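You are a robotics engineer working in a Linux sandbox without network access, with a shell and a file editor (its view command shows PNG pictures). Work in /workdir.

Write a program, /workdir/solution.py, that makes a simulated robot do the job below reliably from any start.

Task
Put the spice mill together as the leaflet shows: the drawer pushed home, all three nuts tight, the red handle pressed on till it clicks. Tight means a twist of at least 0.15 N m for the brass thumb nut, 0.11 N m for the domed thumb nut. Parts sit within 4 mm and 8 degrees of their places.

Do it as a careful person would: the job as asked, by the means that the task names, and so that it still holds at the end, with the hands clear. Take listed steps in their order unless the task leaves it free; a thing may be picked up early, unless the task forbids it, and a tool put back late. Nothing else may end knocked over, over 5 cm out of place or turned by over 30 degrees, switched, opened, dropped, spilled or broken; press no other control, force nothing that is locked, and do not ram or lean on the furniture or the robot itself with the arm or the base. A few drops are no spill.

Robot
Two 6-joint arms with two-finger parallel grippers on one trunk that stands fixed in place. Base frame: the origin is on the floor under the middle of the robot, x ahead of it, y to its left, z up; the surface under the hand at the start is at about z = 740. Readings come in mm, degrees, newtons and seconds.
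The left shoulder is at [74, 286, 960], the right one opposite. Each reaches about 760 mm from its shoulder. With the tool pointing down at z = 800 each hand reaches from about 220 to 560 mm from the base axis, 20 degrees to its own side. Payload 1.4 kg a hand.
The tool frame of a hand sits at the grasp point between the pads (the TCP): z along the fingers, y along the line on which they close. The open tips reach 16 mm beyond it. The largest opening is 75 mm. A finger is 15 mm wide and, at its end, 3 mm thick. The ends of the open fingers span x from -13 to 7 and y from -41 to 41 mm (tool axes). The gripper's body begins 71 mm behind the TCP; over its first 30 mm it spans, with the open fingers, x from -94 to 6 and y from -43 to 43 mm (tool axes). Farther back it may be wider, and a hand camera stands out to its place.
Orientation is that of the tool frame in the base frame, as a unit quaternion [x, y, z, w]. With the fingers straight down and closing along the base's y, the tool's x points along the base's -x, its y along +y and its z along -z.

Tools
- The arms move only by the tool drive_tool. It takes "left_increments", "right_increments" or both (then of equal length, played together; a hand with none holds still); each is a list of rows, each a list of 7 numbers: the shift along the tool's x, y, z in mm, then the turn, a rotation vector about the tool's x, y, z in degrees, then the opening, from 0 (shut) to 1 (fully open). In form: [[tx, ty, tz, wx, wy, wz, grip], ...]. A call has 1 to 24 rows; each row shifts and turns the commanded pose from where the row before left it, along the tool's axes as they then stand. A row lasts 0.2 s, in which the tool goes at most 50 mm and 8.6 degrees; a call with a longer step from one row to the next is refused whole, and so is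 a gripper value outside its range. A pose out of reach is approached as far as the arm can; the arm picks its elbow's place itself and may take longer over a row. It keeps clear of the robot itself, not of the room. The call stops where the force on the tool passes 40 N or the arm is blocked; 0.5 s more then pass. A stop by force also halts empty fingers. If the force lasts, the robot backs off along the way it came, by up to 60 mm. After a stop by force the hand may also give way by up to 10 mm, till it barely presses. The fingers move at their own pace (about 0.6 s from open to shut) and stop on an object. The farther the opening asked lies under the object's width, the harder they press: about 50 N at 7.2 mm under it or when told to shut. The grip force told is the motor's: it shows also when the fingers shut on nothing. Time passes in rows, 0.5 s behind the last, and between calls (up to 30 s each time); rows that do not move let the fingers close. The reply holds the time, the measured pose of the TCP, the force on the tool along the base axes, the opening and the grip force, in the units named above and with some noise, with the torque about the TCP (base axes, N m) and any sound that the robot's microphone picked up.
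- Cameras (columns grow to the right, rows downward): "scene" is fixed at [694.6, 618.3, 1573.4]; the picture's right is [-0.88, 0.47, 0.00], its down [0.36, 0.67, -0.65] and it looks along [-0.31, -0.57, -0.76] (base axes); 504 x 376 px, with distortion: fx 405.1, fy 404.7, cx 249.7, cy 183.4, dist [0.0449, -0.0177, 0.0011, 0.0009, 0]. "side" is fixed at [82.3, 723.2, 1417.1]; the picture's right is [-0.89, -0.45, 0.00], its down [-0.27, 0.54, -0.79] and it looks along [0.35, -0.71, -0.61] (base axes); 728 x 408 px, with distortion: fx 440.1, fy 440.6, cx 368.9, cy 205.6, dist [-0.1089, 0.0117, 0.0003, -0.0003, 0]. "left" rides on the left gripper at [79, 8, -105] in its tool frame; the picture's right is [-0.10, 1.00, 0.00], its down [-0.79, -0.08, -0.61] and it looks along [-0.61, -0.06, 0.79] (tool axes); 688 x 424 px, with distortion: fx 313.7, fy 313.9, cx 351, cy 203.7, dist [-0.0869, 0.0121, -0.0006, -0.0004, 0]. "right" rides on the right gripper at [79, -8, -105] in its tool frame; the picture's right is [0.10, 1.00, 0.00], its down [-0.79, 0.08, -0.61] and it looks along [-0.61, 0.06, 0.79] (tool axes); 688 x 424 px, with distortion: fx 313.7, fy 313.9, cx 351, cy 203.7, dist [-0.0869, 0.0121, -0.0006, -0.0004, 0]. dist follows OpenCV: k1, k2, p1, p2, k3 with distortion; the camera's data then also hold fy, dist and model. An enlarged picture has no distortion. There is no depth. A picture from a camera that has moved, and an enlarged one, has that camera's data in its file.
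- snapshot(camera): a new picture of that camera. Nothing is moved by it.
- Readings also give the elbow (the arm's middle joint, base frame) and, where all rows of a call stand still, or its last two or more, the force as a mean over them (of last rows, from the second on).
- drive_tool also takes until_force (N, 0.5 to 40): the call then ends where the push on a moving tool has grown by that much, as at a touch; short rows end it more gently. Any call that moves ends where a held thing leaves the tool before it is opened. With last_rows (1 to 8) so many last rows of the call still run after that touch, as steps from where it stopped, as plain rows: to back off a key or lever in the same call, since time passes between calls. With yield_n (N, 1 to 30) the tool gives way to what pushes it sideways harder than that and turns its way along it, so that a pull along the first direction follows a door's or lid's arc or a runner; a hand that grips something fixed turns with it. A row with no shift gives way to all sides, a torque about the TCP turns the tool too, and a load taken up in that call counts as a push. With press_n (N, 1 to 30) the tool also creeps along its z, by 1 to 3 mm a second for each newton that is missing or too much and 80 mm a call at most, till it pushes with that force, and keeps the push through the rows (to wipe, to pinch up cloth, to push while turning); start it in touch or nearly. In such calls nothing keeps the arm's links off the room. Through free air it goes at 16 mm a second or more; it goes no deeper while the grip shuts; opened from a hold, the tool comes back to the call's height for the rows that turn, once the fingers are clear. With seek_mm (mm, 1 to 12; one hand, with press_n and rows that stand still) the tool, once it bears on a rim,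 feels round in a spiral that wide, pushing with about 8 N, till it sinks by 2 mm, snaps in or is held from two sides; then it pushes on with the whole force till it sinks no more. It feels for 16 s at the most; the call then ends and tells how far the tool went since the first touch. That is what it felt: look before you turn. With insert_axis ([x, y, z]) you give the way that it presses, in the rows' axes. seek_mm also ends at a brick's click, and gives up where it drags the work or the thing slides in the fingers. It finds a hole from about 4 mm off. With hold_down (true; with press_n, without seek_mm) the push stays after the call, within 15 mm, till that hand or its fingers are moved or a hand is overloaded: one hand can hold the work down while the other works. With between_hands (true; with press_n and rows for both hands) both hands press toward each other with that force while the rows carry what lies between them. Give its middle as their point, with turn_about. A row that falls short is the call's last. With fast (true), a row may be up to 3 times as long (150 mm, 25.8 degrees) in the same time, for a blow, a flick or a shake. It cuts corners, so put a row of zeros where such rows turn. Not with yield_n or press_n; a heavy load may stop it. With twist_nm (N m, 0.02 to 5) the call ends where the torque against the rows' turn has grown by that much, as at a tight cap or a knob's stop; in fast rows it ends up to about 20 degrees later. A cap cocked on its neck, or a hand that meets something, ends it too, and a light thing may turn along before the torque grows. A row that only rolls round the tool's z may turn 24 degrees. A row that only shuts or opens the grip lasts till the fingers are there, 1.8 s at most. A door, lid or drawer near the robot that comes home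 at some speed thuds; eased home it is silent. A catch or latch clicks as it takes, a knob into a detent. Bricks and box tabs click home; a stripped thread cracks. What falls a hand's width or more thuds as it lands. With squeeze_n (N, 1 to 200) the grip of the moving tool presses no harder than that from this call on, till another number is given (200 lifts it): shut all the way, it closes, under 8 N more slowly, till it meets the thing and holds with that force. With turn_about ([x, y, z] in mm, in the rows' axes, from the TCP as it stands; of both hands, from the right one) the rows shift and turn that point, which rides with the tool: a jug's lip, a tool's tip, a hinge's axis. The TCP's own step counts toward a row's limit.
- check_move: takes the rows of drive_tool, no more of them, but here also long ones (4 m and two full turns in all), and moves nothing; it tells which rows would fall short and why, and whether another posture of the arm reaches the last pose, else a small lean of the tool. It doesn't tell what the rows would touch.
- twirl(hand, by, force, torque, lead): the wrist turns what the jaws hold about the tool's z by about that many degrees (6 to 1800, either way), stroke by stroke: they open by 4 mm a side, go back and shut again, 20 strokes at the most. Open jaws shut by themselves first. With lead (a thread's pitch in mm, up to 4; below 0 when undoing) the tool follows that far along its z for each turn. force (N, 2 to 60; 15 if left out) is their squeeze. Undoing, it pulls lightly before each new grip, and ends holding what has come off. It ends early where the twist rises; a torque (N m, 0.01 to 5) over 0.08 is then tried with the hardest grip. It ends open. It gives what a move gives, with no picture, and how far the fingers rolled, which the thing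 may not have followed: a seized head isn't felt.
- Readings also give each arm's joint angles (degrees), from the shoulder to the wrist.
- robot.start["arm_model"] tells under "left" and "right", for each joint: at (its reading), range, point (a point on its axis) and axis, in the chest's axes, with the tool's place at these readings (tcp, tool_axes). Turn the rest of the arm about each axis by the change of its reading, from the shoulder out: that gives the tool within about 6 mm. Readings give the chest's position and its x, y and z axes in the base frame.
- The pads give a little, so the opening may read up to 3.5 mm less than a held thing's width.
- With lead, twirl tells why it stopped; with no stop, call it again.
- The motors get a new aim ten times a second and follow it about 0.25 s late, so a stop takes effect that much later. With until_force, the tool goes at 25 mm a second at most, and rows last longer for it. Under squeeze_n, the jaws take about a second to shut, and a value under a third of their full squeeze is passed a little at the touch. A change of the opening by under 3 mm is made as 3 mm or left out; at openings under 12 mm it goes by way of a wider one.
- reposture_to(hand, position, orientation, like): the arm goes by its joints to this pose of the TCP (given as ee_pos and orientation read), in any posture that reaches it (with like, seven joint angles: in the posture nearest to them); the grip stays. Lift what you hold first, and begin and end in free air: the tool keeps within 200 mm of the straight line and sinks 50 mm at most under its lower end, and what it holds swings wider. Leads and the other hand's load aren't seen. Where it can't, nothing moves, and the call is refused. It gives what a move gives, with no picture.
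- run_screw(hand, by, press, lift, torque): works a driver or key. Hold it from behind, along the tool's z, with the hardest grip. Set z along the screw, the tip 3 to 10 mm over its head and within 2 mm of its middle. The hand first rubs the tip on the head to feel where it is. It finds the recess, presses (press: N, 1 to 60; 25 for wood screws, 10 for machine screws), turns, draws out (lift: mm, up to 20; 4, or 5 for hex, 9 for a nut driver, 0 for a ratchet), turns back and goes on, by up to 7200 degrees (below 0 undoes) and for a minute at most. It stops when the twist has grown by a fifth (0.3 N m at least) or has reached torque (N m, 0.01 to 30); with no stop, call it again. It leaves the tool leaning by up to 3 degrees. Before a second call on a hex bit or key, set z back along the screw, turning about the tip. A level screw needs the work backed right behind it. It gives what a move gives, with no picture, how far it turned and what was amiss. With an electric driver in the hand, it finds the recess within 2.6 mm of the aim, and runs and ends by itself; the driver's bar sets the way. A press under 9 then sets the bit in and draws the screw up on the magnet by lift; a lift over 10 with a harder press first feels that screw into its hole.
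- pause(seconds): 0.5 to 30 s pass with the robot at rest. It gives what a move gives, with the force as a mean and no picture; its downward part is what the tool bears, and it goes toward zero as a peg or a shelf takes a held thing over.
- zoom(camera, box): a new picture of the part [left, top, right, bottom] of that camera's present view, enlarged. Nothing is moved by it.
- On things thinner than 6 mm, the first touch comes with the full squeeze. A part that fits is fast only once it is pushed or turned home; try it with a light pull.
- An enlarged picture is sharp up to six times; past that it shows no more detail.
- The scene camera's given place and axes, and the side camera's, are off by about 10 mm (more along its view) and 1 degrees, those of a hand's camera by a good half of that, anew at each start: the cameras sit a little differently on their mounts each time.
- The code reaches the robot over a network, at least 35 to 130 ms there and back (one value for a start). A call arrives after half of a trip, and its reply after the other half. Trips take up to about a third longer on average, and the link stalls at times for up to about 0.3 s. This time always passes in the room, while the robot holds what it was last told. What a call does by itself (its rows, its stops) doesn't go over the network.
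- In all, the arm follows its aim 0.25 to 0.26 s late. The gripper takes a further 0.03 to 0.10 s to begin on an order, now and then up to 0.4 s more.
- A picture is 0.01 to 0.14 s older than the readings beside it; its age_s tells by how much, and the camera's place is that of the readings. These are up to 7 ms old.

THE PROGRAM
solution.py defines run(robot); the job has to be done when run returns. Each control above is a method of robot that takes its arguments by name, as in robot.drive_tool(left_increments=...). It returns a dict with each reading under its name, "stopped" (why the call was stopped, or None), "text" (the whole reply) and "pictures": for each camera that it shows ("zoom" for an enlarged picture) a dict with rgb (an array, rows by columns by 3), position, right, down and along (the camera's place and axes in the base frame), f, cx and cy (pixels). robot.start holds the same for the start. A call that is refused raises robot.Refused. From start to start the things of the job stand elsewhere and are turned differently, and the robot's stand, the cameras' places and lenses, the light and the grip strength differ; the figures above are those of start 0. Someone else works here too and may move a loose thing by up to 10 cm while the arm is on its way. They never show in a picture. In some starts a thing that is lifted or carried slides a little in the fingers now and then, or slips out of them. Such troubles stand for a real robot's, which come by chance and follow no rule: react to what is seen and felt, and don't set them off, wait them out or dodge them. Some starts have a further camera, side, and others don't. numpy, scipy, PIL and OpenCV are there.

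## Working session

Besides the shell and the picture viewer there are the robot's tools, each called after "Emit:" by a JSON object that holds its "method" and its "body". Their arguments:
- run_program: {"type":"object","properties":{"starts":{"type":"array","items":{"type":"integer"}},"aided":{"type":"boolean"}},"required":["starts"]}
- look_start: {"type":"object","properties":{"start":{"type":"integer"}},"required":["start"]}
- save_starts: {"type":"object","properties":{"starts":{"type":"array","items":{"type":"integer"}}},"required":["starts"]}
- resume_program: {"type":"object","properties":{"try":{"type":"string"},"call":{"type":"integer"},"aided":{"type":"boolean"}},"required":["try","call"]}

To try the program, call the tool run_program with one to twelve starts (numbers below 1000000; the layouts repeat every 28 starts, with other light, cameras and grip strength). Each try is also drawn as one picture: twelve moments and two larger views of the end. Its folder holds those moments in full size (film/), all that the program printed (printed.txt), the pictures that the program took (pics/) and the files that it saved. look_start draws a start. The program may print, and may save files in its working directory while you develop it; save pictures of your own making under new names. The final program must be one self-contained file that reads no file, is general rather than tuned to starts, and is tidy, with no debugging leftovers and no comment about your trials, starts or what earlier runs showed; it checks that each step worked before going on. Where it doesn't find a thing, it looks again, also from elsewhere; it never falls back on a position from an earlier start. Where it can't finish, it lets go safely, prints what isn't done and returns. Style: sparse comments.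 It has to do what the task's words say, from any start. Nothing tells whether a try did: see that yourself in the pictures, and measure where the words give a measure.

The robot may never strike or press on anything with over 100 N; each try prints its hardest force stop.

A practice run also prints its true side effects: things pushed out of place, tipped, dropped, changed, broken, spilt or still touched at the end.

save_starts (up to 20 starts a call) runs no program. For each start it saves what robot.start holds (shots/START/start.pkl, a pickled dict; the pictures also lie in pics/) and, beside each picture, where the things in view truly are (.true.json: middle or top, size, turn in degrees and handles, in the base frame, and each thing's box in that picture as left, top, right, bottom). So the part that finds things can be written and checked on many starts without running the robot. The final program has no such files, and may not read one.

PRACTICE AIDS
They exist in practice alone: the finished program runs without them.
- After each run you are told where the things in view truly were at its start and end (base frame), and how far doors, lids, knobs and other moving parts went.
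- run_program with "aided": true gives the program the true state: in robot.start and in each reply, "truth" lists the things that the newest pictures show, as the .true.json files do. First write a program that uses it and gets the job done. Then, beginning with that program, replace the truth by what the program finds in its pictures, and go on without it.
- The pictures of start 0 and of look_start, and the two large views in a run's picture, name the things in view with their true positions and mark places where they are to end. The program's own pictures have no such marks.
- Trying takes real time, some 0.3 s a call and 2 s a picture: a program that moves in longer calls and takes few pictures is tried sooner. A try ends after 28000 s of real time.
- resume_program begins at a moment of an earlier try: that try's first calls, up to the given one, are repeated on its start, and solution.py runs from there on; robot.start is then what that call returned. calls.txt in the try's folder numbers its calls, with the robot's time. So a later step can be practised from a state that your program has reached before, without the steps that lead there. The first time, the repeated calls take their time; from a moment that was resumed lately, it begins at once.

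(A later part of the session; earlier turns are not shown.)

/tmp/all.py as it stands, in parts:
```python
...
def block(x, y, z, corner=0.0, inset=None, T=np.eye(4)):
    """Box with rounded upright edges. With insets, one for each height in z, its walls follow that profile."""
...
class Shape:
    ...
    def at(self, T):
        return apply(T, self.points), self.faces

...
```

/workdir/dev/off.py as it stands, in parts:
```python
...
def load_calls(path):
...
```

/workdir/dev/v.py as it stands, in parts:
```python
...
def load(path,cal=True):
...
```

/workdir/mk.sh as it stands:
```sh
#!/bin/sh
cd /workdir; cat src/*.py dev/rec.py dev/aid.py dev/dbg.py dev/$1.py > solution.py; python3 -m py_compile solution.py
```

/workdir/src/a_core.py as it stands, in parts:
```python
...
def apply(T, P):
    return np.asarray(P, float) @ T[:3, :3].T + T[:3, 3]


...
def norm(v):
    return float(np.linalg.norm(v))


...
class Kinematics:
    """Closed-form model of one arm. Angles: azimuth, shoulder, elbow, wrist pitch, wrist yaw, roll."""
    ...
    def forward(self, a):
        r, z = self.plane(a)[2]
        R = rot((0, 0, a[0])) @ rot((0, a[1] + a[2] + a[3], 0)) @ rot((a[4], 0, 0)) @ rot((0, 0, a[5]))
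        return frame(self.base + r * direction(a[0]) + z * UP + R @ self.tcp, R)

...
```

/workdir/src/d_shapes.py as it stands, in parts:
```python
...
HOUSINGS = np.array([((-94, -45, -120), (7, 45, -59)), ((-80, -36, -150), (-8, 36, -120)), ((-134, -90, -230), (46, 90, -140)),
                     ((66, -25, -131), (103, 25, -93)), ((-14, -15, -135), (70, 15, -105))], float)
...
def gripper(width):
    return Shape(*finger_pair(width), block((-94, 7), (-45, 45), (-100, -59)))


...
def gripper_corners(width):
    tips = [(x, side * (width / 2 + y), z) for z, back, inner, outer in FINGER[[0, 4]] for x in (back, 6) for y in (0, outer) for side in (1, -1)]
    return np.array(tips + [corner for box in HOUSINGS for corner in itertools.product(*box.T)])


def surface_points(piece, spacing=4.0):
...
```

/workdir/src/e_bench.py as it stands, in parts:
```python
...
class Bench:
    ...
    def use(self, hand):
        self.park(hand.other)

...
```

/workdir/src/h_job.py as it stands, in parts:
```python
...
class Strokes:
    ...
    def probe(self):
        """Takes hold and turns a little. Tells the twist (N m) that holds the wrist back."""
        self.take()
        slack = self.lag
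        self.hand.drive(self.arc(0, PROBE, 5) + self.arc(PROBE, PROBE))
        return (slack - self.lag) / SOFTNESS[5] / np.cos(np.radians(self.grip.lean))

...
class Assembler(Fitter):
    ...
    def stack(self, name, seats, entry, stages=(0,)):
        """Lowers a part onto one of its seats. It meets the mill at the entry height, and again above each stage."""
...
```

```bash
cd /workdir; cat src/h_job.py
```

```text
# ---------------------------------------------------------------- turning nuts

PROBE = 10.0
THREAD = 2200.0  # degrees that run a nut down


class Strokes:
    """A hand's way of turning a nut: its grip and the yaws between which it goes to and fro."""

    def __init__(self, bench, hand, point, grip, high, span):
        self.bench, self.hand, self.point, self.grip, self.high, self.span = bench, hand, point, grip, high, span
        self.opened = (grip.width + 11) / 75

    def tool(self, turned):
        return standing(apply(self.bench.body.pose, self.point), self.high - turned) @ self.grip.pose

    @property
    def turned(self):
        return wrap(self.high + 90 - heading(self.hand.pose[:3, 1]) - 150) + 150

    @property
    def lag(self):
        return (self.hand.kin.inverse(self.hand.reading) - self.hand.goal)[5]

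    @property
    def torque(self):
        return self.hand.reply[self.hand.name + '_ft_torque'][2]

    def arc(self, start, end, step=8.2):
        return [self.hand.reach(self.tool(turned)) for turned in np.linspace(start, end, int(abs(end - start) / step) + 2)[1:]]

    def take(self):
        if not self.hand.pinch(self.grip.width):
            raise Trouble('the fingers missed a nut')

    def probe(self):
        """Takes hold and turns a little. Tells the twist (N m) that holds the wrist back."""
        self.take()
        slack = self.lag
        self.hand.drive(self.arc(0, PROBE, 5) + self.arc(PROBE, PROBE))
        return (slack - self.lag) / SOFTNESS[5] / np.cos(np.radians(self.grip.lean))

    def release(self, then=()):
        path = self.arc(self.turned, self.turned) * 3 + list(then)
        self.hand.drive(path, grips=[self.opened] * len(path), fast=True)

    def back(self):
        self.release(self.arc(self.turned, 0, 19) + self.arc(0, 0) * 2)


class Fitter(Handler):
    """Does up the nuts and the handle."""

    def strokes(self, part, point, hands, leans, enough, bias):
        """The way of turning a nut that has most room. Each degree of lean counts as so many of stroke."""
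        cloud, best = self.cloud(part, *(self.parts[name] for name in ('spindle', 'crank') if not any(point[:2]))), (-np.inf, None)
        yaws = range(-180, 400, 4)
        for grip, hand in itertools.product(part.grips[:len(LEANS + SIDEWAYS)], hands):
            rooms = []
            for yaw in yaws if grip.lean in leans and enough + 3 - bias * abs(grip.lean) > best[0] else ():
                tool = standing(apply(self.body.pose, point), yaw) @ grip.pose
                room = min(hand.slack(tool), hand.slack(moved(tool, 25 * UP))) + 3
                room = min(room, self.gap(tool, cloud, grip.width - 2, grip.width + 11)) if room > 6 else 0
                rooms = (rooms + [room])[-enough // 4 - 1:] if room > 6 else []
                span = 4 * len(rooms) - 4
                if span > 24 and (merit := span + np.mean(rooms) / 8 - bias * abs(grip.lean)) > best[0]:
                    best = (merit, Strokes(self, hand, point, grip, yaw, span))
        if best[1] is None:
            raise Trouble('there is no room to turn the %s' % part.name)
        note('strokes', best[1].hand.name, best[1].grip.lean, best[1].high, best[1].span)
        return best[1]

    def straddle(self, strokes):
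        """Brings the open fingers to both sides of a nut."""
        hand = strokes.hand
        hand.grip = strokes.opened
        self.travel(hand, moved(strokes.tool(0), 25 * UP))
        self.sight_mill(hand.look(apply(self.body.pose, [strokes.point]), 60))
        hand.line(strokes.tool(0), 8)
        hand.settle(strokes.tool(0), 1.2, 1, 2.5)

    def tighten_brass(self, name):
        """Turns a brass nut, stroke by stroke, until the wrist feels that it is tight."""
        part = self.parts[name]
        seat = frame((*part.seat[:2, 3], 82.5))
        strokes = self.strokes(part, seat[:3, 3], self.hands, LEANS[:6], 220, 3)
        hand, turned = strokes.hand, 0.0
        self.use(hand)
        self.straddle(strokes)
        for count in itertools.count(1):
            twist = strokes.probe()
            note('stroke', count, turned, twist, strokes.torque)
            if twist > 0.2:
                break
            if twist < 0.07:
                hand.drive(strokes.arc(PROBE, strokes.span), twist_nm=0.17)
            turned += strokes.turned
            strokes.back()
            if turned > THREAD + 800 or count > 90:
                raise Trouble('the %s does not come tight' % name)
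            if count % 4 == 0:
                self.sight_mill(hand.look(self.body.corners(self.body.pose)), 2.5)
                hand.line(strokes.tool(0))
        strokes.release()
        hand.rise(30)
        part.seat = seat
        if self.measure(part, seat, 7 * UP, hand) > 2.2:
            raise Trouble('the %s has not gone down its thread' % name)

    def run_down_dome(self):
        """Runs the domed nut down. The hand bears on it, so that the spindle does not turn along."""
        part, seat = self.parts['domed nut'], shift(z=163.3)
        left = THREAD if part.seat[2, 3] > 168 else 360 * self.measure(part, seat, 7 * UP)
        if left == np.inf:
            raise Trouble('the domed nut does not show on the spindle')
        strokes = self.strokes(part, (0, 0, 165.5), self.hands, LEANS[:6], 220, 3)
        hand, part.seat = strokes.hand, shift(z=166)
        self.use(hand)
        self.straddle(strokes)
        for count in itertools.count(1):
            strokes.take()
            hand.press(10, part.middle)
            hand.drive(strokes.arc(0, np.clip(left, PROBE, strokes.span)))
            left -= max(strokes.turned, PROBE)
            note('stroke', count, left, strokes.torque)
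            hand.press(0)
            if left < PROBE:
                break
            strokes.back()
            if count % 4 == 0:
                self.sight_mill(hand.look(self.body.corners(self.body.pose)), 2.5)
                hand.line(strokes.tool(0))
        strokes.release()
        hand.rise(30)
        if self.measure(part, seat, 7 * UP, hand) > 2.2:
            raise Trouble('the domed nut has not gone down its thread')
        part.seat = seat

    def view_crank(self, hand=None):
        crank = self.parts['crank']
        points = apply(crank.pose, crank.cloud)
        self.sight_crank(hand.look(points, 50) if hand else self.views_of(points, 1, 200, crank, pad=60)[0])

    def hold_crank(self, hand, force):
        """Takes the crank by the end of its arm, brings it round to its place and bears down on it, so that it binds the spindle."""
        crank = self.parts['crank']
        ends = grips((85, 0, 3), 13.4, -20, 8, (180,), (34, 42, 50)) + grips((85, 0, 3), 13.4, -20, 8, (0,), (-50, -60))
        takes, puts = (self.options(crank, [pose], 25 * UP, grips=ends) for pose in (crank.pose, self.body.pose @ DROOPING))
        take = cheapest({key: option for key, option in takes.items() if option.hand is hand}, puts)[1]
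        if take is None:
            raise Trouble('the end of the crank is out of reach')
        note('hold', take.grip.lean, take.cost)
        self.use(hand)
        hand.grip = 34 / 75
        self.travel(hand, moved(take.tool, 30 * UP))
        self.view_crank(hand)
        hand.line(crank.pose @ take.grip.pose, 8)
        hand.settle(crank.pose @ take.grip.pose, 1.5, 1, 2.5)
        if not hand.pinch(take.grip.width):
            raise Trouble('the fingers missed the crank')
        hand.drive([hand.reach(blend(crank.pose, self.body.pose @ DROOPING, t) @ take.grip.pose) for t in np.linspace(0, 1, 8)])
        crank.pose, crank.seat = self.body.pose @ DROOPING, DROOPING
        hand.press(force, apply(crank.pose, (85, 0, 3)))
        note('held', hand.width, (hand.pose - crank.pose @ take.grip.pose)[:3, 3], hand.force)
        self.blocked = np.vstack([apply(hand.pose, surface_points(block(*box.T), 8)) for box in HOUSINGS] + [surface_points(gripper(13).at(hand.pose))])

    def tighten_dome(self):
        """The right hand binds the spindle with the crank while the left one turns the nut until the twist stops it."""
        part, (left, right) = self.parts['domed nut'], self.hands
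        self.view_crank()
        self.hold_crank(right, 22)
        strokes = self.strokes(part, (0, 0, 164.8), [left], (42, 50, 60), 60, 0.01)
        self.straddle(strokes)
        firm = 0
        for count in range(18):
            right.press(22 + count // 2)
            strokes.take()
            left.drive(strokes.arc(0, strokes.span, 6), twist_nm=0.17)
            firm = firm + 1 if left.reply['stopped'] else 0
            note('stroke', firm, strokes.turned, right.force)
            strokes.back()
            TELL(self, left) if firm == 3 else 0
            if firm == 3:
                break
        left.rise(25)
        self.blocked = NOTHING
        self.park(left)
        right.press(0)
        self.let_go(right, 34, 30)
        if firm < 3:
            raise Trouble('the domed nut does not come tight')

    def take_handle(self):
        """Takes hold of the handle where it sits on the crank. Returns the way in which it is held."""
        handle = self.parts['handle']
        option = min(self.options(handle, [handle.pose], 30 * UP).values(), key=score, default=None)
        if option is None:
            raise Trouble('the handle is out of reach')
        hand, grip = option.hand, option.grip
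        self.use(hand)
        hand.grip = (grip.width + 12) / 75
        self.travel(hand, moved(option.tool, 30 * UP))
        self.view_crank(hand)
        tool = spun(handle.pose, option.pose) @ grip.pose
        hand.line(tool, 8)
        hand.settle(tool, 1.2, 1, 2.5)
        if not hand.pinch(grip.width):
            raise Trouble('the fingers missed the handle')
        return option

    def swing_crank(self, option):
        """Brings the crank round to its place by the handle, leading it by as much as it lags, and lets go."""
        handle, crank, hand = self.parts['handle'], self.parts['crank'], option.hand
        for share in np.linspace(0, 1, int(angle(crank.seat[:3, 0], DROOPING[:3, 0]) / 15) + 2)[1:]:
            tool = spun(self.body.pose @ blend(crank.seat, DROOPING, share) @ HANDLE, option.pose) @ option.grip.pose
            hand.line(tool, 4)
        lead, across = 0.0, self.body.pose[:3, 0]
        for _ in range(10):
            lag = (tool - hand.pose)[:3, 3] @ across
            note('lag', lag, lead, (tool - hand.pose)[:3, 3], hand.force)
            if abs(lag) < 1.3 or abs(lead) > 35:
                break
            lead += np.clip(lag + 1.5 * np.sign(lag), -8, 8)
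            hand.line(moved(tool, lead * across), 3)
        note('swung', (hand.pose - tool)[:3, 3], hand.force)
        crank.seat, handle.seat = DROOPING, DROOPING @ HANDLE
        self.set_mill(self.body.pose)
        self.let_go(hand, option.grip.width + 12, 35)

    def press_handle(self):
        """Presses the handle down its pin until it clicks."""
        handle, option = self.parts['handle'], self.take_handle()
        hand = option.hand
        hand.heard = ''
        for force in range(9, 37, 3):
            hand.press(force, handle.middle)
            note('press', option.grip.lean, force, hand.pose[:3, 3], hand.force)
            if 'snap' in hand.heard or 'click' in hand.heard:
                hand.press(0)
                self.swing_crank(option)
                return
        raise Trouble('the handle does not click')

    def set_crank(self):
        """Sees to it that the crank points the way that the leaflet shows."""
        crank = self.parts['crank']
        for allowed in (1.7, 1.7, 2.5, 5):
            self.view_crank()
            if abs(heading(crank.seat[:3, 0]) + 90) < allowed:
                return
            self.swing_crank(self.take_handle())
        raise Trouble('the crank does not stay in its place')


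# ---------------------------------------------------------------- the job

class Assembler(Fitter):
    """Follows the leaflet."""

    def sweep(self, place):
        """Points that the drawer and the mill pass over on their way to a place, and those needed round it."""
        def patch(pose, x, y):
            return apply(pose, [(a, b, 20) for a in np.linspace(*x, 24) for b in np.linspace(-y, y, 24)])

        start = self.body.pose
        return np.vstack([patch(start, (-215 if self.parts['drawer'].seat is None else -80, -60), 58), patch(place, (-110, 103), 102),
                          *(patch(blend(start, place, t), (-80, 68), 68) for t in np.linspace(0, 1, 6))])

    def in_the_way(self, parts, sweep):
        way = cKDTree(sweep[:, :2])
        return [part for part in parts if way.query(apply(part.pose, part.cloud)[:, :2])[0].min() < 10]

    def strays(self):
        return [part for part in self.placed() if part.spin and part.seat is None and all(
            norm((home - part.pose)[:2, 3]) > 8 for home in self.homes(part))]

    def choose_place(self):
        """A place between the boards where the hands can work on the mill from straight above."""
        start, best, yaw = self.body.pose, (np.inf, self.body.pose), heading(self.body.pose[:3, 0])
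        left, right = (hand.kin.base[:2] for hand in self.hands)
        hemmed = [part for part in self.strays() if norm(part.middle - start[:3, 3]) < 190 and self.ease(part) > 4]
        for x, y in itertools.product(range(-130, 61, 10), range(-70, 71, 10)):
            pose = standing(self.centre + (x, y, 0), yaw - np.clip(yaw, -22, 22))
            corners = apply(pose, list(itertools.product((-72, 80), (-80, 80), (0,))))
            if (self.floor(corners) == TABLE).all() and corners[:, 0].min() > self.centre[0] - 200:
                at = pose[:2, 3]
                cost = 4 * max(norm(at - right) - 375, 0) + max(norm(at - left) - 470, 0) + 0.3 * norm(at - start[:2, 3])
                if cost < best[0]:
                    cost += 120 * len(self.in_the_way(hemmed, self.sweep(pose)))
                    best = min(best, (cost, pose), key=score)
        return best[1]

    def make_room(self):
        """Chooses a place for the mill and moves aside the parts that lie in its way or in the drawer's."""
        place = self.choose_place()
        self.reserved = self.sweep(place)
        for _ in range(10):
            ease = {part: self.ease(part) for part in self.in_the_way(self.strays(), self.reserved)}
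            note('place', place[:3, 3], self.body.pose[:3, 3], 'in the way', {p.name: round(e, 1) for p, e in ease.items()})
            if min(ease.values(), default=np.inf) == np.inf:
                break
            self.fetch(min(ease, key=ease.get), None)
        return place

    def slide_drawer(self):
        """Slides the drawer in as far as the fingers on its wall allow."""
        drawer = self.parts['drawer']
        self.find(drawer)
        self.make_room()
        goal = self.fetch(drawer, self.options(drawer, [self.body.pose @ shift(-38, 0, 2) @ DRAWER], self.body.pose[:3, 0] * -85))
        hand, like = goal.hand, goal.tool
        self.travel(hand, self.aim_at(hand, DRAWER, like, (-124, 0, 6)))
        for _ in range(3):
            for first in (True, False):
                hand.settle(self.line_up(hand, DRAWER, like, (-116, 0, 5), first))
            for x, z in ((-84, 4.5), (-38, 3), (-38, -1.5)):
                hand.line(self.aim_at(hand, DRAWER, like, (x, 0, z)), 6)
                note('slid', self.off_seat(hand, DRAWER))
                if self.off_seat(hand, DRAWER)[0] < x - 9:
                    hand.line(self.aim_at(hand, DRAWER, like, (-124, 0, 5)), 8)
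                    break
            else:
                self.keep(hand)
                drawer.seat = shift(self.off_seat(hand, DRAWER)[0]) @ DRAWER
                self.let_go(hand, hand.width + 8, 60)
                self.set_mill(self.body.pose)
                return
        raise Trouble('the drawer jams')

    def sight_drawer(self, hand=None):
        """Looks how far the drawer stands out, and returns that."""
        drawer = self.parts['drawer']
        out = self.measure(drawer, DRAWER, np.array([-45.0, 0, 0]), hand)
        if out == np.inf:
            drawer.seat = None
            self.lose(drawer, drawer.middle)
            raise Trouble('the drawer does not show in the mill')
        drawer.seat = shift(-out) @ DRAWER
        self.set_mill(self.body.pose)
        return out

    def push_drawer(self):
        """Pushes the drawer home by its knob, with shut fingers, unless it is there already."""
        drawer = self.parts['drawer']
        knob = Part('knob', [lathe([(0, 0), (1, 0), (0, 0.1)], sides=3)], BRASS, 0, grips((0, 0, 0), 0, -99, 6, (90, 270)), spin=False)
        out = self.sight_drawer()
        for beyond in (12, 18, 24):
            if out < 2:
                return
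            drawer.pose = self.body.pose @ DRAWER
            option = min(self.options(knob, [self.body.pose @ shift(-108, 0, 24)], self.body.pose[:3, 0] * -out).values(), key=score, default=None)
            self.set_mill(self.body.pose)
            if option is None:
                raise Trouble('the drawer\'s knob is out of reach')
            hand, option.hand.grip = option.hand, 0
            self.use(hand)
            self.travel(hand, moved(option.tool, self.body.pose[:3, 0] * -out))
            for x in (2, 12 + beyond, -3):
                hand.line(moved(option.tool, self.body.pose[:3, 0] * x), 5)
            drawer.seat = DRAWER
            hand.rise(70)
            hand.fingers(75)
            out = self.sight_drawer(hand)
        if out >= 2:
            raise Trouble('the drawer stands out')

    def fit_drawer(self):
        if self.parts['drawer'].seat is None:
            self.slide_drawer()
        self.push_drawer()

    def draw_mill(self):
        """Draws the mill over the table to where the hands reach its top."""
        for _ in range(4):
            place, start = self.make_room(), self.body.pose
            if norm((place - start)[:3, 3]) < 15 and angle(place[:3, 0], start[:3, 0]) < 8:
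                break
            self.set_mill(place)
            puts = self.options(self.body, [place])
            self.set_mill(start)
            take = cheapest(self.options(self.body, [start]), puts)[1]
            if take is None:
                raise Trouble('no grip can move the mill')
            if self.pick(self.body, take, 0):
                hand = take.hand
                try:
                    hand.line(place @ inv(hand.load), 10)
                finally:
                    self.set_mill(level(hand.pose @ hand.load, TABLE))
                self.let_go(hand, hand.width + 10, 70)
                self.sight_mill(hand.look(self.body.corners(self.body.pose)))
                if norm((place - self.body.pose)[:3, 3]) < 30 and angle(place[:3, 0], self.body.pose[:3, 0]) < 12:
                    break
        self.reserved = NOTHING

    def stack(self, name, seats, entry, stages=(0,)):
        """Lowers a part onto one of its seats. It meets the mill at the entry height, and again above each stage."""
        part, hand = self.parts[name], None
        if part.seat is None:
            self.find(part)
            goals = self.options(part, [self.body.pose @ shift(z=stages[-1]) @ seat for seat in seats], (entry + 14 - stages[-1]) * UP)
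            goal = self.fetch(part, goals, max(HOVER, entry + 8) if norm((part.pose - self.body.pose @ seats[0])[:2, 3]) < 6 else HOVER)
            hand, seat = goal.hand, min(seats, key=lambda seat: norm(rotvec(inv(self.body.pose @ seat) @ goal.pose)))
            self.travel(hand, self.aim_at(hand, seat, goal.tool, (entry + 14) * UP))
            for _ in range(3):
                self.approach(hand, seat, goal.tool, entry)
                if all(self.sink(hand, seat, goal.tool, height) for height in (entry - 7, *stages) if height >= stages[-1]):
                    break
                hand.line(self.aim_at(hand, seat, goal.tool, (entry + 10) * UP), 6)
            else:
                raise Trouble('the %s does not go down' % name)
            self.keep(hand)
            part.pose, part.seat = self.body.pose @ seat, seat
            self.let_go(hand, hand.width + 10, 30)
        if name == 'handle':
            self.view_crank(hand)
        off = self.measure(part, part.seat, entry * UP, hand)
        if off > 3:
            pose, part.seat = part.pose, None
            if off == np.inf:
                self.lose(part, pose[:3, 3])
            else:
                part.pose = moved(pose, off * UP)
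            raise Trouble('the %s is not on its seat' % name)

    def put_on_handle(self):
        self.view_crank()
        self.stack('handle', [self.parts['crank'].seat @ HANDLE @ shift(z=3.6)], 15, (1,))

    def finish(self):
        self.fit_drawer()
        for hand in self.hands:
            self.park(hand)

    def steps(self):
        washers = list(zip(('first washer', 'second washer'), STUDS))
        nuts = list(zip(('first brass nut', 'second brass nut'), STUDS))
        return [('find the parts', self.survey),
                ('put the drawer in', self.fit_drawer),
                ('draw the mill within reach', self.draw_mill),
                ('put the ring burr in', self.stack, 'ring burr', [shift(z=60)], 16),
                ('put the spindle in', self.stack, 'spindle', [shift(z=52)], 35, (12, 0)),
                ('put the hopper on', self.stack, 'hopper', [shift(z=76) @ turn(z=yaw) for yaw in (-45, 135)], 65, (30, 17, 0)),
                *(('put the %s on' % name, self.stack, name, [stud @ shift(z=79.5)], 20.7, (5,)) for name, stud in washers),
                *(step for name, stud in nuts for step in (('put the %s on' % name, self.stack, name, [stud @ shift(z=89)], 11.2),
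                                                           ('tighten the ' + name, self.tighten_brass, name))),
                ('put the spacer on', self.stack, 'spacer', [shift(z=126)], 49.6, (25, 0)),
                ('put the wheel on', self.stack, 'wheel', [shift(z=138)], 37.6, (15, 0)),
                ('put the crank on', self.stack, 'crank', [CRANK], 28.6, (10, 0)),
                ('put the domed nut on', self.stack, 'domed nut', [shift(z=169)], 6.6),
                ('run the domed nut down', self.run_down_dome),
                ('tighten the domed nut', self.tighten_dome),
                ('put the handle on', self.put_on_handle),
                ('press the handle home', self.press_handle),
                ('turn the crank to its place', self.set_crank),
                ('check the drawer and clear the hands', self.finish)]

    def attempt(self, step, arguments, tries):
        """Does a step, recovering from troubles on the way. Tells whether it is done."""
        for count in range(tries):
            try:
                if count:
                    self.recover()
                step(*arguments)
                return True
            except self.troubles as trouble:
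                print('Trouble:', trouble)
                note('TROUBLE', repr(trouble), WHERE())
        return False

    def work(self, first=0):
        steps = self.steps()
        for number, (name, step, *arguments) in list(enumerate(steps))[first:]:
            note('===== step', number, name)
            if not self.attempt(step, arguments, 7):
                self.attempt(self.recover, (), 2)
                for hand in self.hands:
                    self.attempt(self.park, (hand,), 1)
                print('Not done:', '; '.join(step[0] for step in steps[number:]))
                return
            dump(self, number)
        print('The mill is put together.')


def run(robot):
    Assembler(robot).work()
```

```bash
cd /workdir; ./mk.sh full; cd dev; cat > t12.py <<'E'
import pickle,collections,re,numpy as np
out=pickle.load(open('../runs/032_start0/probe.pkl','rb'))
c=collections.Counter(re.sub(r'[-\d.]+','#',o[3])[:260] for o in out)
for k,n in c.most_common(14): print(n,k)
E
python3 t12.py; cat w.py | head -40
```

```text
501 every row is in reach
85 right hand would fall short: row # (row #: the arm would meet the robot's body; short by # mm and # degrees; no clear posture reaches the last pose from here; it does with the tool turned by [#, #, #] degrees about the base axes)
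46 right hand would fall short: row # (row #: the arm would meet the robot's body; short by # mm and # degrees; no clear posture reaches the last pose from here)
36 left hand would fall short: row # (row #: the arm would meet the robot's body; short by # mm and # degrees; no clear posture reaches the last pose from here; it does with the tool turned by [#, #, #] degrees about the base axes)
18 left hand would fall short: row # (row #: the arm would meet the robot's body; short by # mm and # degrees; no clear posture reaches the last pose from here)
7 right hand would fall short: row #, # (row #: the arm would meet the robot's body; short by # mm and # degrees; no clear posture reaches the last pose from here; it does with the tool turned by [#, #, #] degrees about the base axes)
3 right hand would fall short: row #, # (row #: the arm would meet the robot's body; short by # mm and # degrees; no clear posture reaches the last pose from here)
2 right hand would fall short: row # (row #: the arm would meet the robot's body; short by # mm and # degrees; another posture of the arm reaches the last pose)
1 right hand would fall short: row #, # (row #: the arm would meet the robot's body; short by # mm and # degrees; another posture of the arm reaches the last pose)
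1 left hand would fall short: row # (row #: the arm would meet the robot's body; short by # mm and # degrees; another posture of the arm reaches the last pose)
# offline helpers for full runs: W=World(run,tag); W.view(k)
from v import *
import _pickle as _pk
exec(open('/workdir/dev/dbg.py').read())
class _L: calls=0;truth=None
_LOG=[None,_L]
def DEBUG(*a): pass
def dump(*a): pass
def World(run,tag):
    C=load_calls('/workdir/runs/'+run)
    class R: start=with_rgb(C[0][2]);Refused=Fake.Refused
    B=resumed(R,run,tag);B.C=C
    def at(k):
        for h in B.hands: h.reply=[r for n,a,r in C[:k+1] if 'left_ee_pos' in r][-1]
    def view(k):
        at(k);n,a,r=C[k];h=B.hands[a['camera']=='right'];v=View(list(with_rgb(r)['pictures'].values())[0]);v.hand=h;v.width=h.width;v.reading=v.given@inv(h.nominal)
        v.truth=r.get('truth');return h.locate(v)
    B.view,B.at=view,at
    return B
```

View /workdir/start0/pics/000_side.png

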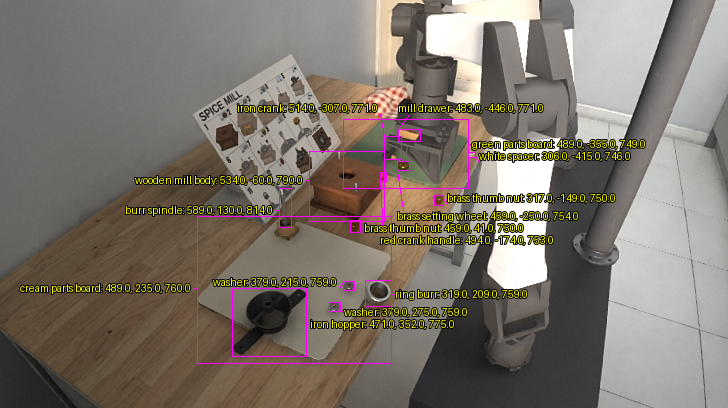

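```bash
cd /workdir/dev; export OMP_NUM_THREADS=1; cat > t12.py <<'E'
from v import *
import pickle,collections,re
import matplotlib; matplotlib.use('Agg'); import matplotlib.pyplot as plt
out=pickle.load(open('../runs/032_start0/probe.pkl','rb'))
C=load_calls('/workdir/runs/032_start0') if 0 else None
print(out[0][1].round(1),out[0][2])
for o in out[:60]:
    if 'short' in o[3]: print(o[0],o[1][:3,3].round(),o[2].round(),re.findall(r'short by ([\d.]+) mm and ([\d.]+)',o[3]))
E
python3 t12.py 2>&1 | tail -30; python3 -c "
import pickle;s=pickle.load(open('/workdir/shots/0/start.pkl','rb'));import pprint;pprint.pprint(s['arm_model']['left'],compact=True,width=200)"
```

```text
Traceback (most recent call last):
  File "/workdir/dev/t12.py", line 3, in <module>
    import matplotlib; matplotlib.use('Agg'); import matplotlib.pyplot as plt
    ^^^^^^^^^^^^^^^^^
ModuleNotFoundError: No module named 'matplotlib'
{'at': [44.27, 17.39, 0.0, 82.54, 80.04, 90.12, 44.12],
 'axis': [[0.0, 0.0, -1.0], [0.6981, 0.716, 0.0], [0.0, 0.0, 0.0], [0.6981, 0.716, 0.0], [0.6981, 0.716, 0.0], [0.716, -0.6981, 0.0005], [-0.0018, -0.0012, 1.0]],
 'point': [[60.0, 300.0, -40.9], [74.3, 286.0, 0.0], [74.3, 286.0, 0.0], [130.8, 230.9, 251.9], [311.0, 55.2, 268.8], [339.3, 27.7, 194.8], [311.1, 55.3, 159.5]],
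 'range': [[-148.0, 173.0], [-88.0, 118.0], [0.0, 0.0], [2.0, 175.0], [-88.0, 88.0], [2.0, 178.0], [-118.0, 118.0]],
 'slides': [False, False, False, False, False, False, False],
 'tcp': [267.4, 55.5, 28.4],
 'tool_axes': [[-1.0, 0.0027, -0.0018], [0.0027, 1.0, 0.0012], [0.0018, 0.0012, -1.0]]}
```

```bash
cd /workdir/dev; export OMP_NUM_THREADS=1; cat > t12.py <<'E'
from v import *
import pickle,collections,re
out=pickle.load(open('../runs/032_start0/probe.pkl','rb'))
s=pickle.load(open('/workdir/shots/0/start.pkl','rb'))
K={n:Kinematics(s['arm_model'][n],np.array(s['chest position'])) for n in('left','right')}
bad=np.array(['short' in o[3] for o in out])
# picture: wrist centre (r,z) and x,z
img=np.full((600,1500,3),255,np.uint8)
for o,b in zip(out,bad):
    k=K[o[0]];a=o[2];T=k.forward(a)
    P=apply(T,gripper_corners(40));w=apply(T,-k.tcp)
    c=(0,0,255) if b else (0,160,0)
    r=norm((w-k.base)[:2])
    cv2.circle(img,(int(r*1.5),int(600-(w[2]-700)*1.5)),3,c,-1)
    cv2.circle(img,(int(500+w[0]*1.5),int(600-(w[2]-700)*1.5)),3,c,-1)
    cv2.circle(img,(int(1000+w[0]*1.5),int(300+(w[1]-k.base[1])*k.sign*1.2)),3,c,-1)
cv2.imwrite('/tmp/a.png',img)
print(K['left'].tcp,K['left'].base)
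E
python3 t12.py 2>&1 | tail -30
```

```text
[ 43.93   0.   166.3 ] [ 59.9 299.9 960. ]
```

View /tmp/a.png

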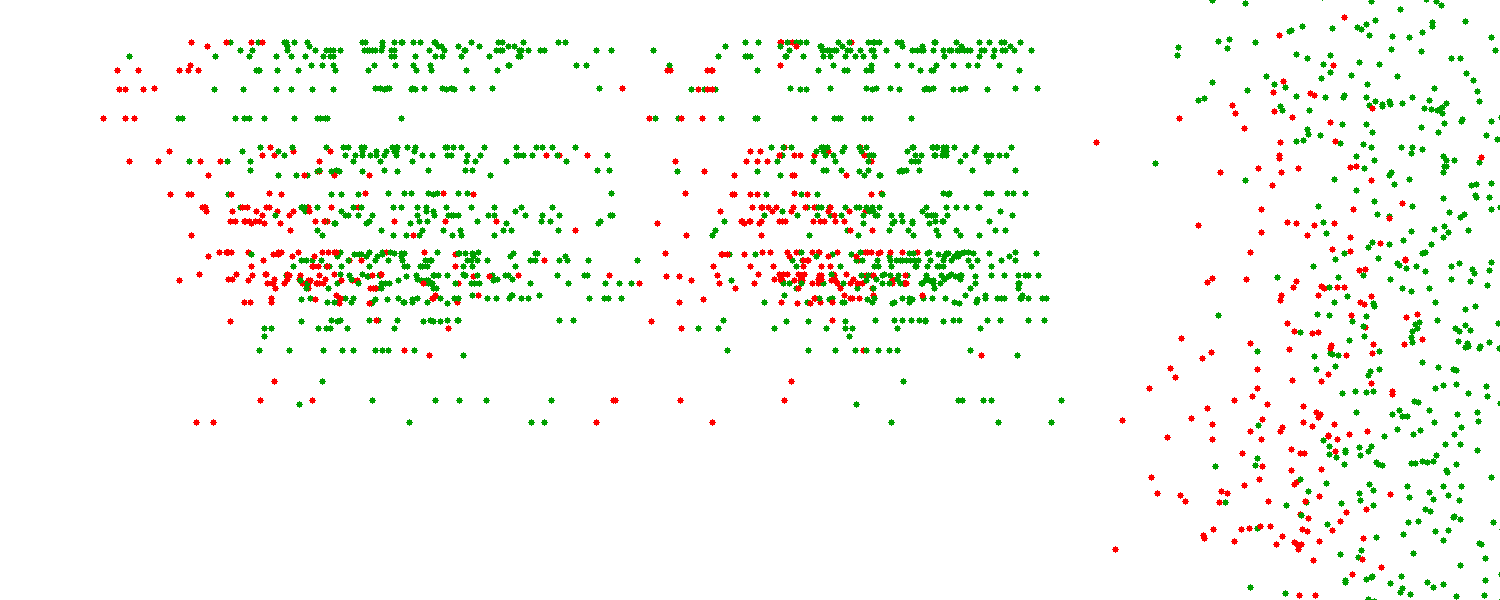

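```bash
cd /workdir/dev; export OMP_NUM_THREADS=1; cat > t12.py <<'E'
from v import *
import pickle,collections,re
from scipy.optimize import differential_evolution
out=pickle.load(open('../runs/032_start0/probe.pkl','rb'))
s=pickle.load(open('/workdir/shots/0/start.pkl','rb'))
K={n:Kinematics(s['arm_model'][n],np.array(s['chest position'])) for n in('left','right')}
bad=np.array(['short' in o[3] for o in out])
Ts=np.array([K[o[0]].forward(o[2]) for o in out]);base=np.array([K[o[0]].base for o in out])
cor=np.array([c for i in(0,1,3,4) for c in itertools.product(*HOUSINGS[i].T)]+list(gripper_corners(40)[:16]))
P=np.einsum('nij,kj->nki',Ts[:,:3,:3],cor)+Ts[:,None,:3,3]
W=np.einsum('nij,j->ni',Ts[:,:3,:3],-K['left'].tcp)+Ts[:,:3,3]
def box(P,X,Z):
    d=np.stack([P[...,0]-X,P[...,2]-Z],-1);return np.linalg.norm(np.maximum(d,0),axis=-1)+np.minimum(d.max(-1),0)
def cyl(P,B,R,Z):
    d=np.stack([np.linalg.norm((P-B)[...,:2],axis=-1)-R,P[...,2]-Z],-1);return np.linalg.norm(np.maximum(d,0),axis=-1)+np.minimum(d.max(-1),0)
def dist(x):
    X,Z,R,Z1,rw,rw2=x
    return np.c_[box(P,X,Z).min(1),box(W,X,Z)-rw,cyl(P,base[:,None],R,Z1).min(1),cyl(W,base,R,Z1)-rw2]
def loss(x):
    d=dist(x).min(1)*np.where(bad,-1,1)
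    return np.minimum(np.logaddexp(0,-d/3),4).sum()
r=differential_evolution(loss,[(100,260),(780,940),(20,150),(900,1150),(0,100),(0,100)],maxiter=60,popsize=12,seed=1)
print(r.x.round(1),r.fun);D=dist(r.x);d=D.min(1)
print('err',((d<0)!=bad).sum(),'missed bad',np.sort(d[bad])[-25:].round(),'false',np.sort(d[~bad])[:25].round())
print(np.bincount(D.argmin(1)[bad]))
for i in np.where(bad&(d>6))[0]: print(out[i][0],Ts[i][:3,3].round(),out[i][2].round(),D[i].round(),re.findall(r'short by ([\d.]+) mm and ([\d.]+)',out[i][3]),'min pt',cor[box(P[i],*r.x[:2]).argmin()])
E
python3 t12.py 2>&1 | tail -50
```

```text
[ 158.1  846.3   42.4 1085.8   49.8   82.8] 280.09153339375666
err 89 missed bad [ 5.  5.  5.  6.  7.  7.  7.  7.  8.  8.  9.  9. 10. 11. 12. 12. 14. 15. 17. 17. 19. 22. 25. 27. 29.] false [-69. -69. -61. -59. -56. -56. -51. -50. -42. -42. -41. -39. -38. -37. -35. -31. -28. -25. -24. -24. -24. -22. -22. -19. -17.]
[169   3  13  14]
right [ 225. -320.  760.] [ -4.   4. 160.  16.  18.  89.] [19. 59. 79. 41.] [('6.0', '2.0')] min pt [-94. -45. -59.]
left [210. 246. 745.] [-33.  13. 157.  10.   0.  54.] [ 7. 35. 74. 56.] [('23.0', '7.0')] min pt [  7. -45. -59.]
left [191. 204. 830.] [-69.  -1. 150.  40. -18.  62.] [ 7. 75. 74. 55.] [('42.0', '23.0')] min pt [-94. -45. -59.]
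right [206.  10. 830.] [ 70.  30. 102.  48.  -0. -44.] [ 25. 103. 222. 248.] [('22.0', '5.0')] min pt [-6.4  22.84 16.  ]
right [202.  -8. 760.] [ 60.  37. 110.  33.   0.  28.] [  7.  64. 184. 237.] [('5.0', '0.0')] min pt [ 66.  25. -93.]
right [ 193. -165.  830.] [  36.   -4.  144.   46.  -25. -106.] [ 11. 114. 102.  70.] [('23.0', '9.0')] min pt [-6.4  22.84 16.  ]
left [197. -13. 745.] [-48.  36. 146. -40.  51.  46.] [ 10.  37. 188. 145.] [('30.0', '6.0')] min pt [-94. -45. -59.]
right [ 200. -191.  830.] [ 54.  46. 107.  76.  14. -12.] [ 15.  57. 110. 194.] [('9.0', '3.0')] min pt [ 6.   22.84 16.  ]
left [206. 437. 830.] [  28.    3.  140.   50.  -32. -114.] [ 22. 122. 112.  88.] [('4.0', '2.0')] min pt [-6.4  22.84 16.  ]
right [198.  40. 830.] [ 54.  18. 130.   7. -45. -56.] [ 12. 103. 228. 190.] [('14.0', '3.0')] min pt [-6.4  22.84 16.  ]
right [ 198. -384.  830.] [-54.  42. 116.  70. -18.  16.] [ 14.  42.  91. 165.] [('21.0', '8.0')] min pt [  6.   -22.84  16.  ]
left [194. 303. 790.] [-13.   8. 150.  32.  -5.  28.] [ 9. 85. 25. 68.] [('9.0', '2.0')] min pt [  7. -45. -59.]
right [193.  -9. 830.] [ 66.  28. 105.  47.  -0.  -2.] [ 12. 109. 175. 239.] [('23.0', '3.0')] min pt [ 6.   22.84 16.  ]
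right [ 223. -154.  760.] [ 35.   7. 158.  -4. -19. -45.] [17. 53. 79. 70.] [('11.0', '3.0')] min pt [  7.  45. -59.]
right [ 216. -251.  790.] [  14.   -4.  156.   33.  -17. -105.] [29. 81. 75. 40.] [('23.0', '10.0')] min pt [-94.  45. -59.]
right [224.  45. 745.] [65. 49. 90. 41. -0. -5.] [  8.  53. 235. 301.] [('6.0', '1.0')] min pt [103.  25. -93.]
right [ 214. -126.  760.] [ 47.  12. 150.   3. -11. -36.] [ 9. 52. 80. 99.] [('21.0', '5.0')] min pt [  7.  45. -59.]
right [ 304. -151.  830.] [ 46.   3. 143.  14.  38.  60.] [  8. 105. 160. 121.] [('10.0', '2.0')] min pt [103. -25. -93.]
left [217. 194. 830.] [-56.  13. 134.  47. -14.  44.] [  7.  81. 108. 118.] [('20.0', '8.0')] min pt [-94. -45. -59.]
right [192. -84. 830.] [ 59.  -6. 149.  12.   2.   3.] [ 17. 103.  61.  95.] [('26.0', '4.0')] min pt [ 6.   22.84 16.  ]
right [ 208. -383.  830.] [-44. -11. 151.  40.   0.  76.] [ 27. 103.  83.  49.] [('20.0', '9.0')] min pt [ -6.4  -22.84  16.  ]
```

```bash
cd /workdir/dev; export OMP_NUM_THREADS=1; cat > t12.py <<'E'
from v import *
import pickle,collections,re
out=pickle.load(open('../runs/032_start0/probe.pkl','rb'))
s=pickle.load(open('/workdir/shots/0/start.pkl','rb'))
K={n:Kinematics(s['arm_model'][n],np.array(s['chest position'])) for n in('left','right')}
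bad=np.array(['short' in o[3] for o in out])
Ts=np.array([K[o[0]].forward(o[2]) for o in out]);base=np.array([K[o[0]].base for o in out])
cor=np.array([c for i in(0,1,3,4) for c in itertools.product(*HOUSINGS[i].T)]+list(gripper_corners(40)[:16]))
P=np.einsum('nij,kj->nki',Ts[:,:3,:3],cor)+Ts[:,None,:3,3]
img=np.full((700,1500,3),255,np.uint8)
g=np.array([np.vstack([surface_points(block(*HOUSINGS[i].T),12) for i in(0,3)]+[surface_points(gripper(40).at(np.eye(4)),8)])])[0]
Q=np.einsum('nij,kj->nki',Ts[~bad,:3,:3],g)+Ts[~bad,None,:3,3];Q=Q.reshape(-1,3)
for q in Q[Q[:,0]<280]:
    if abs(q[1])<400: img[int(np.clip(700-(q[2]-700)*2,0,699)),int(np.clip(q[0]*2,0,1499))]=0
    if q[2]<860: img[int(np.clip(350-q[1]*.5,0,699)),int(np.clip(700+q[0]*2,0,1499))]=0
for x in range(0,300,50):
    cv2.putText(img,str(x),(2*x,695),0,.5,(0,0,255));cv2.putText(img,str(x),(700+2*x,695),0,.5,(0,0,255))
for z in range(750,1050,50): cv2.putText(img,str(z),(0,700-(z-700)*2),0,.5,(0,0,255))
for y in range(-600,601,100): cv2.putText(img,str(y),(650,350-y//2),0,.5,(0,0,255))
sc=cv2.resize(s['pictures']['scene']['rgb'][...,::-1],None,fx=1.5,fy=1.5)
cv2.imwrite('/tmp/a.png',img);cv2.imwrite('/tmp/b.png',sc)
E
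python3 t12.py 2>&1 | tail -50
```

```text
(no output)
```

View /tmp/a.png

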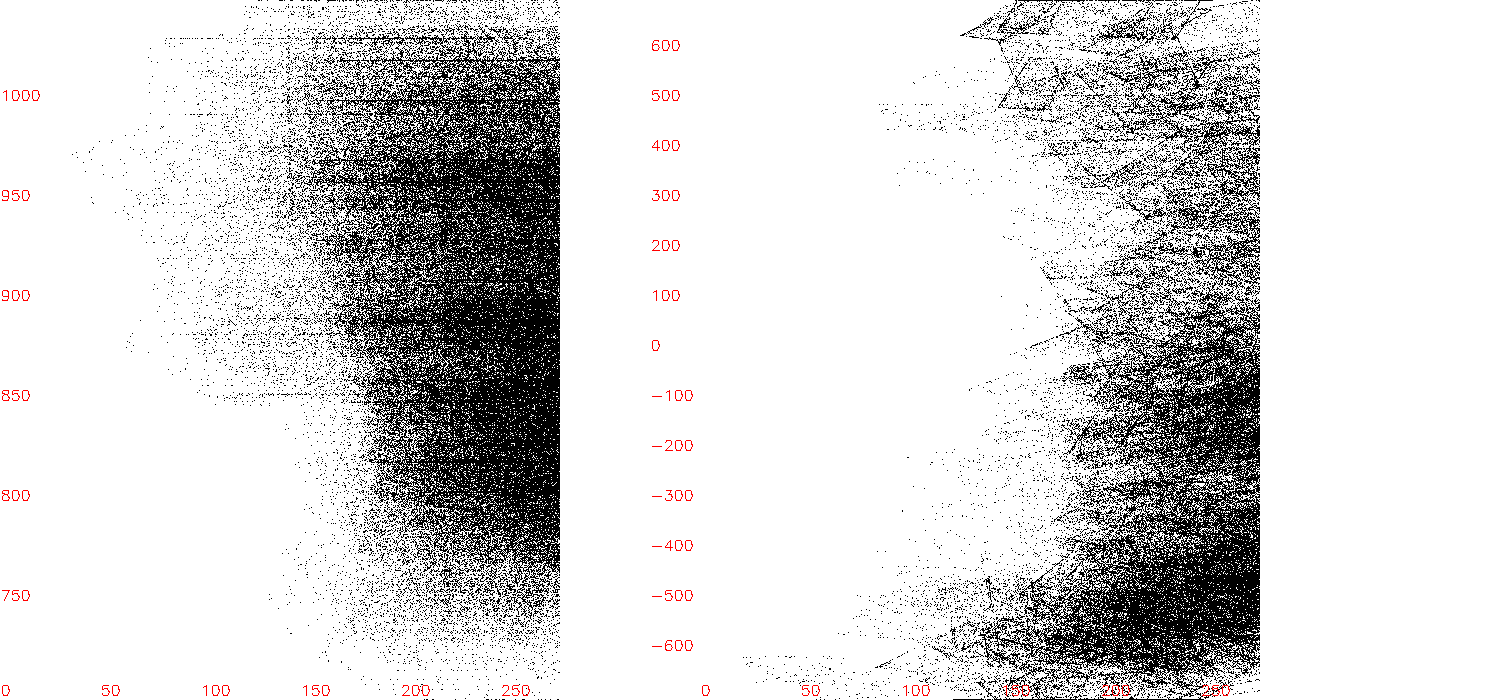

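```bash
cd /workdir/dev; export OMP_NUM_THREADS=1; cat > t12.py <<'E'
from v import *
import pickle,collections,re
from scipy.optimize import differential_evolution
out=pickle.load(open('../runs/032_start0/probe.pkl','rb'))
s=pickle.load(open('/workdir/shots/0/start.pkl','rb'))
K={n:Kinematics(s['arm_model'][n],np.array(s['chest position'])) for n in('left','right')}
bad=np.array(['short' in o[3] for o in out])
Ts=np.array([K[o[0]].forward(o[2]) for o in out]);base=np.array([K[o[0]].base for o in out])
cor=np.array([c for i in(0,1) for c in itertools.product(*HOUSINGS[i].T)]+list(gripper_corners(40)[:16]))
P=np.einsum('nij,kj->nki',Ts[:,:3,:3],cor)+Ts[:,None,:3,3]
W=np.einsum('nij,j->ni',Ts[:,:3,:3],-K['left'].tcp)+Ts[:,:3,3]
def box(P,X,Z,Y):
    d=np.stack([P[...,0]-X,P[...,2]-Z,abs(P[...,1])-Y],-1);return np.linalg.norm(np.maximum(d,0),axis=-1)+np.minimum(d.max(-1),0)
def cyl(P,B,R,Z):
    d=np.stack([np.linalg.norm((P-B)[...,:2],axis=-1)-R,P[...,2]-Z],-1);return np.linalg.norm(np.maximum(d,0),axis=-1)+np.minimum(d.max(-1),0)
def dist(x):
    X,Z,R,Z1,rw,rw2,Y=x
    return np.c_[box(P,X,Z,Y).min(1),box(W,X,Z,Y)-rw,cyl(P,base[:,None],R,Z1).min(1),cyl(W,base,R,Z1)-rw2]
def loss(x):
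    d=dist(x).min(1)*np.where(bad,-1,1)
    return np.minimum(np.logaddexp(0,-d/3),4).sum()
r=differential_evolution(loss,[(100,260),(780,940),(20,150),(900,1150),(0,100),(0,100),(350,600)],maxiter=60,popsize=12,seed=1)
print(r.x.round(1),r.fun);D=dist(r.x);d=D.min(1)
print('err',((d<0)!=bad).sum(),'missed bad',np.sort(d[bad])[-25:].round(),'false',np.sort(d[~bad])[:25].round())
print(np.bincount(D.argmin(1)[bad]))
for i in np.where(bad&(d>4))[0]: print(out[i][0],Ts[i][:3,3].round(),out[i][2].round(),D[i].round(),re.findall(r'short by ([\d.]+) mm and ([\d.]+)',out[i][3]))
E
python3 t12.py 2>&1 | tail -50
```

```text
[ 165.8  912.7   84.4 1050.1   73.2   33.1  407.5] 226.2064913498566
err 78 missed bad [10. 10. 11. 15. 16. 17. 18. 21. 21. 23. 23. 23. 23. 24. 26. 31. 31. 31. 31. 32. 32. 39. 41. 42. 51.] false [-48. -39. -34. -23. -21. -20. -15. -15. -15. -11. -11.  -9.  -9.  -9.  -8.  -7.  -6.  -6.  -4.  -4.  -3.  -3.  -2.  -2.  -1.]
[ 52 130   9   8]
right [ 190. -491.  745.] [-55.  16. 152.  -4.   8.  26.] [ 47.   5.  90. 106.] [('41.0', '11.0')]
left [277. 384. 760.] [ 21.  11. 152.  -1.  -1.  -4.] [ 52.  31. 106. 106.] [('17.0', '2.0')]
right [ 232. -285.  745.] [ 10.  18. 149.  13.  -0. -20.] [37. 31. 68. 96.] [('15.0', '2.0')]
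left [235. 200. 760.] [-31.  11. 151.   8.   2.  13.] [18.  8. 83. 98.] [('14.0', '3.0')]
left [253. 322. 760.] [  8.   5. 160.  -1.   8.  24.] [32.  7. 54. 68.] [('36.0', '6.0')]
right [ 224. -342.  745.] [-19.  18. 150.  12.   0.  17.] [26. 21. 67. 94.] [('17.0', '1.0')]
right [ 237. -304.  745.] [ -9.  18. 150.  13.   0.  32.] [37. 31. 62. 96.] [('10.0', '1.0')]
right [ 200. -191.  830.] [ 54.  46. 107.  76.  14. -12.] [  4.  10.  68. 202.] [('9.0', '3.0')]
left [206. 437. 830.] [  28.    3.  140.   50.  -32. -114.] [26. 41. 71. 95.] [('4.0', '2.0')]
left [276. 268. 790.] [ -7.  -5. 161.  -1.   4.   7.] [41. 17. 74. 68.] [('19.0', '3.0')]
right [198.  40. 830.] [ 54.  18. 130.   7. -45. -56.] [  5.  27. 192. 198.] [('14.0', '3.0')]
right [ 295. -223.  745.] [ 21.  15. 156. -15.  11.  22.] [68. 23. 93. 99.] [('18.0', '2.0')]
right [ 230. -501.  745.] [-50.  20. 145.  -2.  -5. -15.] [ 62.  31. 127. 136.] [('20.0', '2.0')]
right [ 198. -384.  830.] [-54.  42. 116.  70. -18.  16.] [  6.  70.  49. 173.] [('21.0', '8.0')]
right [ 244. -513.  830.] [-48.  -9. 159. -12.   2.   2.] [ 59.  15. 105.  86.] [('8.0', '3.0')]
right [ 242. -338.  760.] [-14.   8. 155.   8.   4.  24.] [27. 16. 60. 82.] [('16.0', '1.0')]
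right [ 287. -292.  760.] [  3.  11. 152.   2.   9.  30.] [ 61.  41.  83. 101.] [('6.0', '0.0')]
right [ 181. -237.  900.] [ 26. -30. 144.  56.   1.   8.] [ 5. 88. 25. 37.] [('44.0', '6.0')]
left [230. 127. 745.] [-43.  21. 142.   9.  -6. -39.] [ 34.   6. 108. 136.] [('52.0', '3.0')]
right [ 200. -288.  830.] [  1.  -9. 149.  40.   0.  13.] [18. 41. 43. 66.] [('39.0', '1.0')]
right [ 193. -184.  900.] [ 41. -28. 143.  47.  -2.  -7.] [10. 87. 50. 53.] [('20.0', '4.0')]
right [ 219. -235.  745.] [ 21.  18. 149.  13.   0.   6.] [35. 23. 80. 98.] [('20.0', '2.0')]
right [ 236. -239.  745.] [ 20.  13. 155.   2.  -3. -18.] [21.  9. 65. 83.] [('30.0', '5.0')]
left [248. 145. 760.] [-39.  18. 141.  11.  -2. -10.] [ 36.  23. 127. 140.] [('17.0', '2.0')]
left [226. 297. 830.] [ -1. -13. 151.  32.  -1.  -5.] [39. 43. 56. 63.] [('35.0', '3.0')]
right [ 234. -309.  760.] [ -1.   6. 157.   8.  -4. -26.] [24. 11. 47. 70.] [('20.0', '3.0')]
right [ 244. -289.  900.] [  4. -25. 142.  46.   4.  13.] [ 61. 100.  51.  60.] [('8.0', '1.0')]
left [256. 331. 745.] [  9.  15. 152.   3.  -0.  -1.] [55. 32. 92. 96.] [('28.0', '2.0')]
right [ 193. -527.  745.] [-60.  20. 145.  -3.  -4. -11.] [ 65.  42. 130. 137.] [('14.0', '2.0')]
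left [229. 297. 745.] [ -4.  18. 150.  12.   0.  12.] [44. 32. 72. 94.] [('19.0', '2.0')]
left [235. 266. 745.] [-11.  12. 157.   1.   1.   4.] [31. 10. 69. 75.] [('45.0', '5.0')]
right [ 304. -151.  830.] [ 46.   3. 143.  14.  38.  60.] [ 43.  23. 118. 129.] [('10.0', '2.0')]
right [ 294. -493.  745.] [-40.  22. 152. -27.  -2.  -3.] [ 82.  24. 142. 129.] [('7.0', '1.0')]
right [ 266. -182.  790.] [ 33.  -0. 156.   1.  10.  22.] [34.  8. 83. 89.] [('24.0', '3.0')]
right [ 197. -552.  830.] [-60.  -8. 166. -27.   4.   3.] [40.  6. 93. 70.] [('29.0', '10.0')]
right [ 208. -383.  830.] [-44. -11. 151.  40.   0.  76.] [ 7. 14. 41. 57.] [('20.0', '9.0')]
left [228. 330. 900.] [  6. -38. 149.  44.  -8. -17.] [40. 86. 21. 24.] [('33.0', '5.0')]
```

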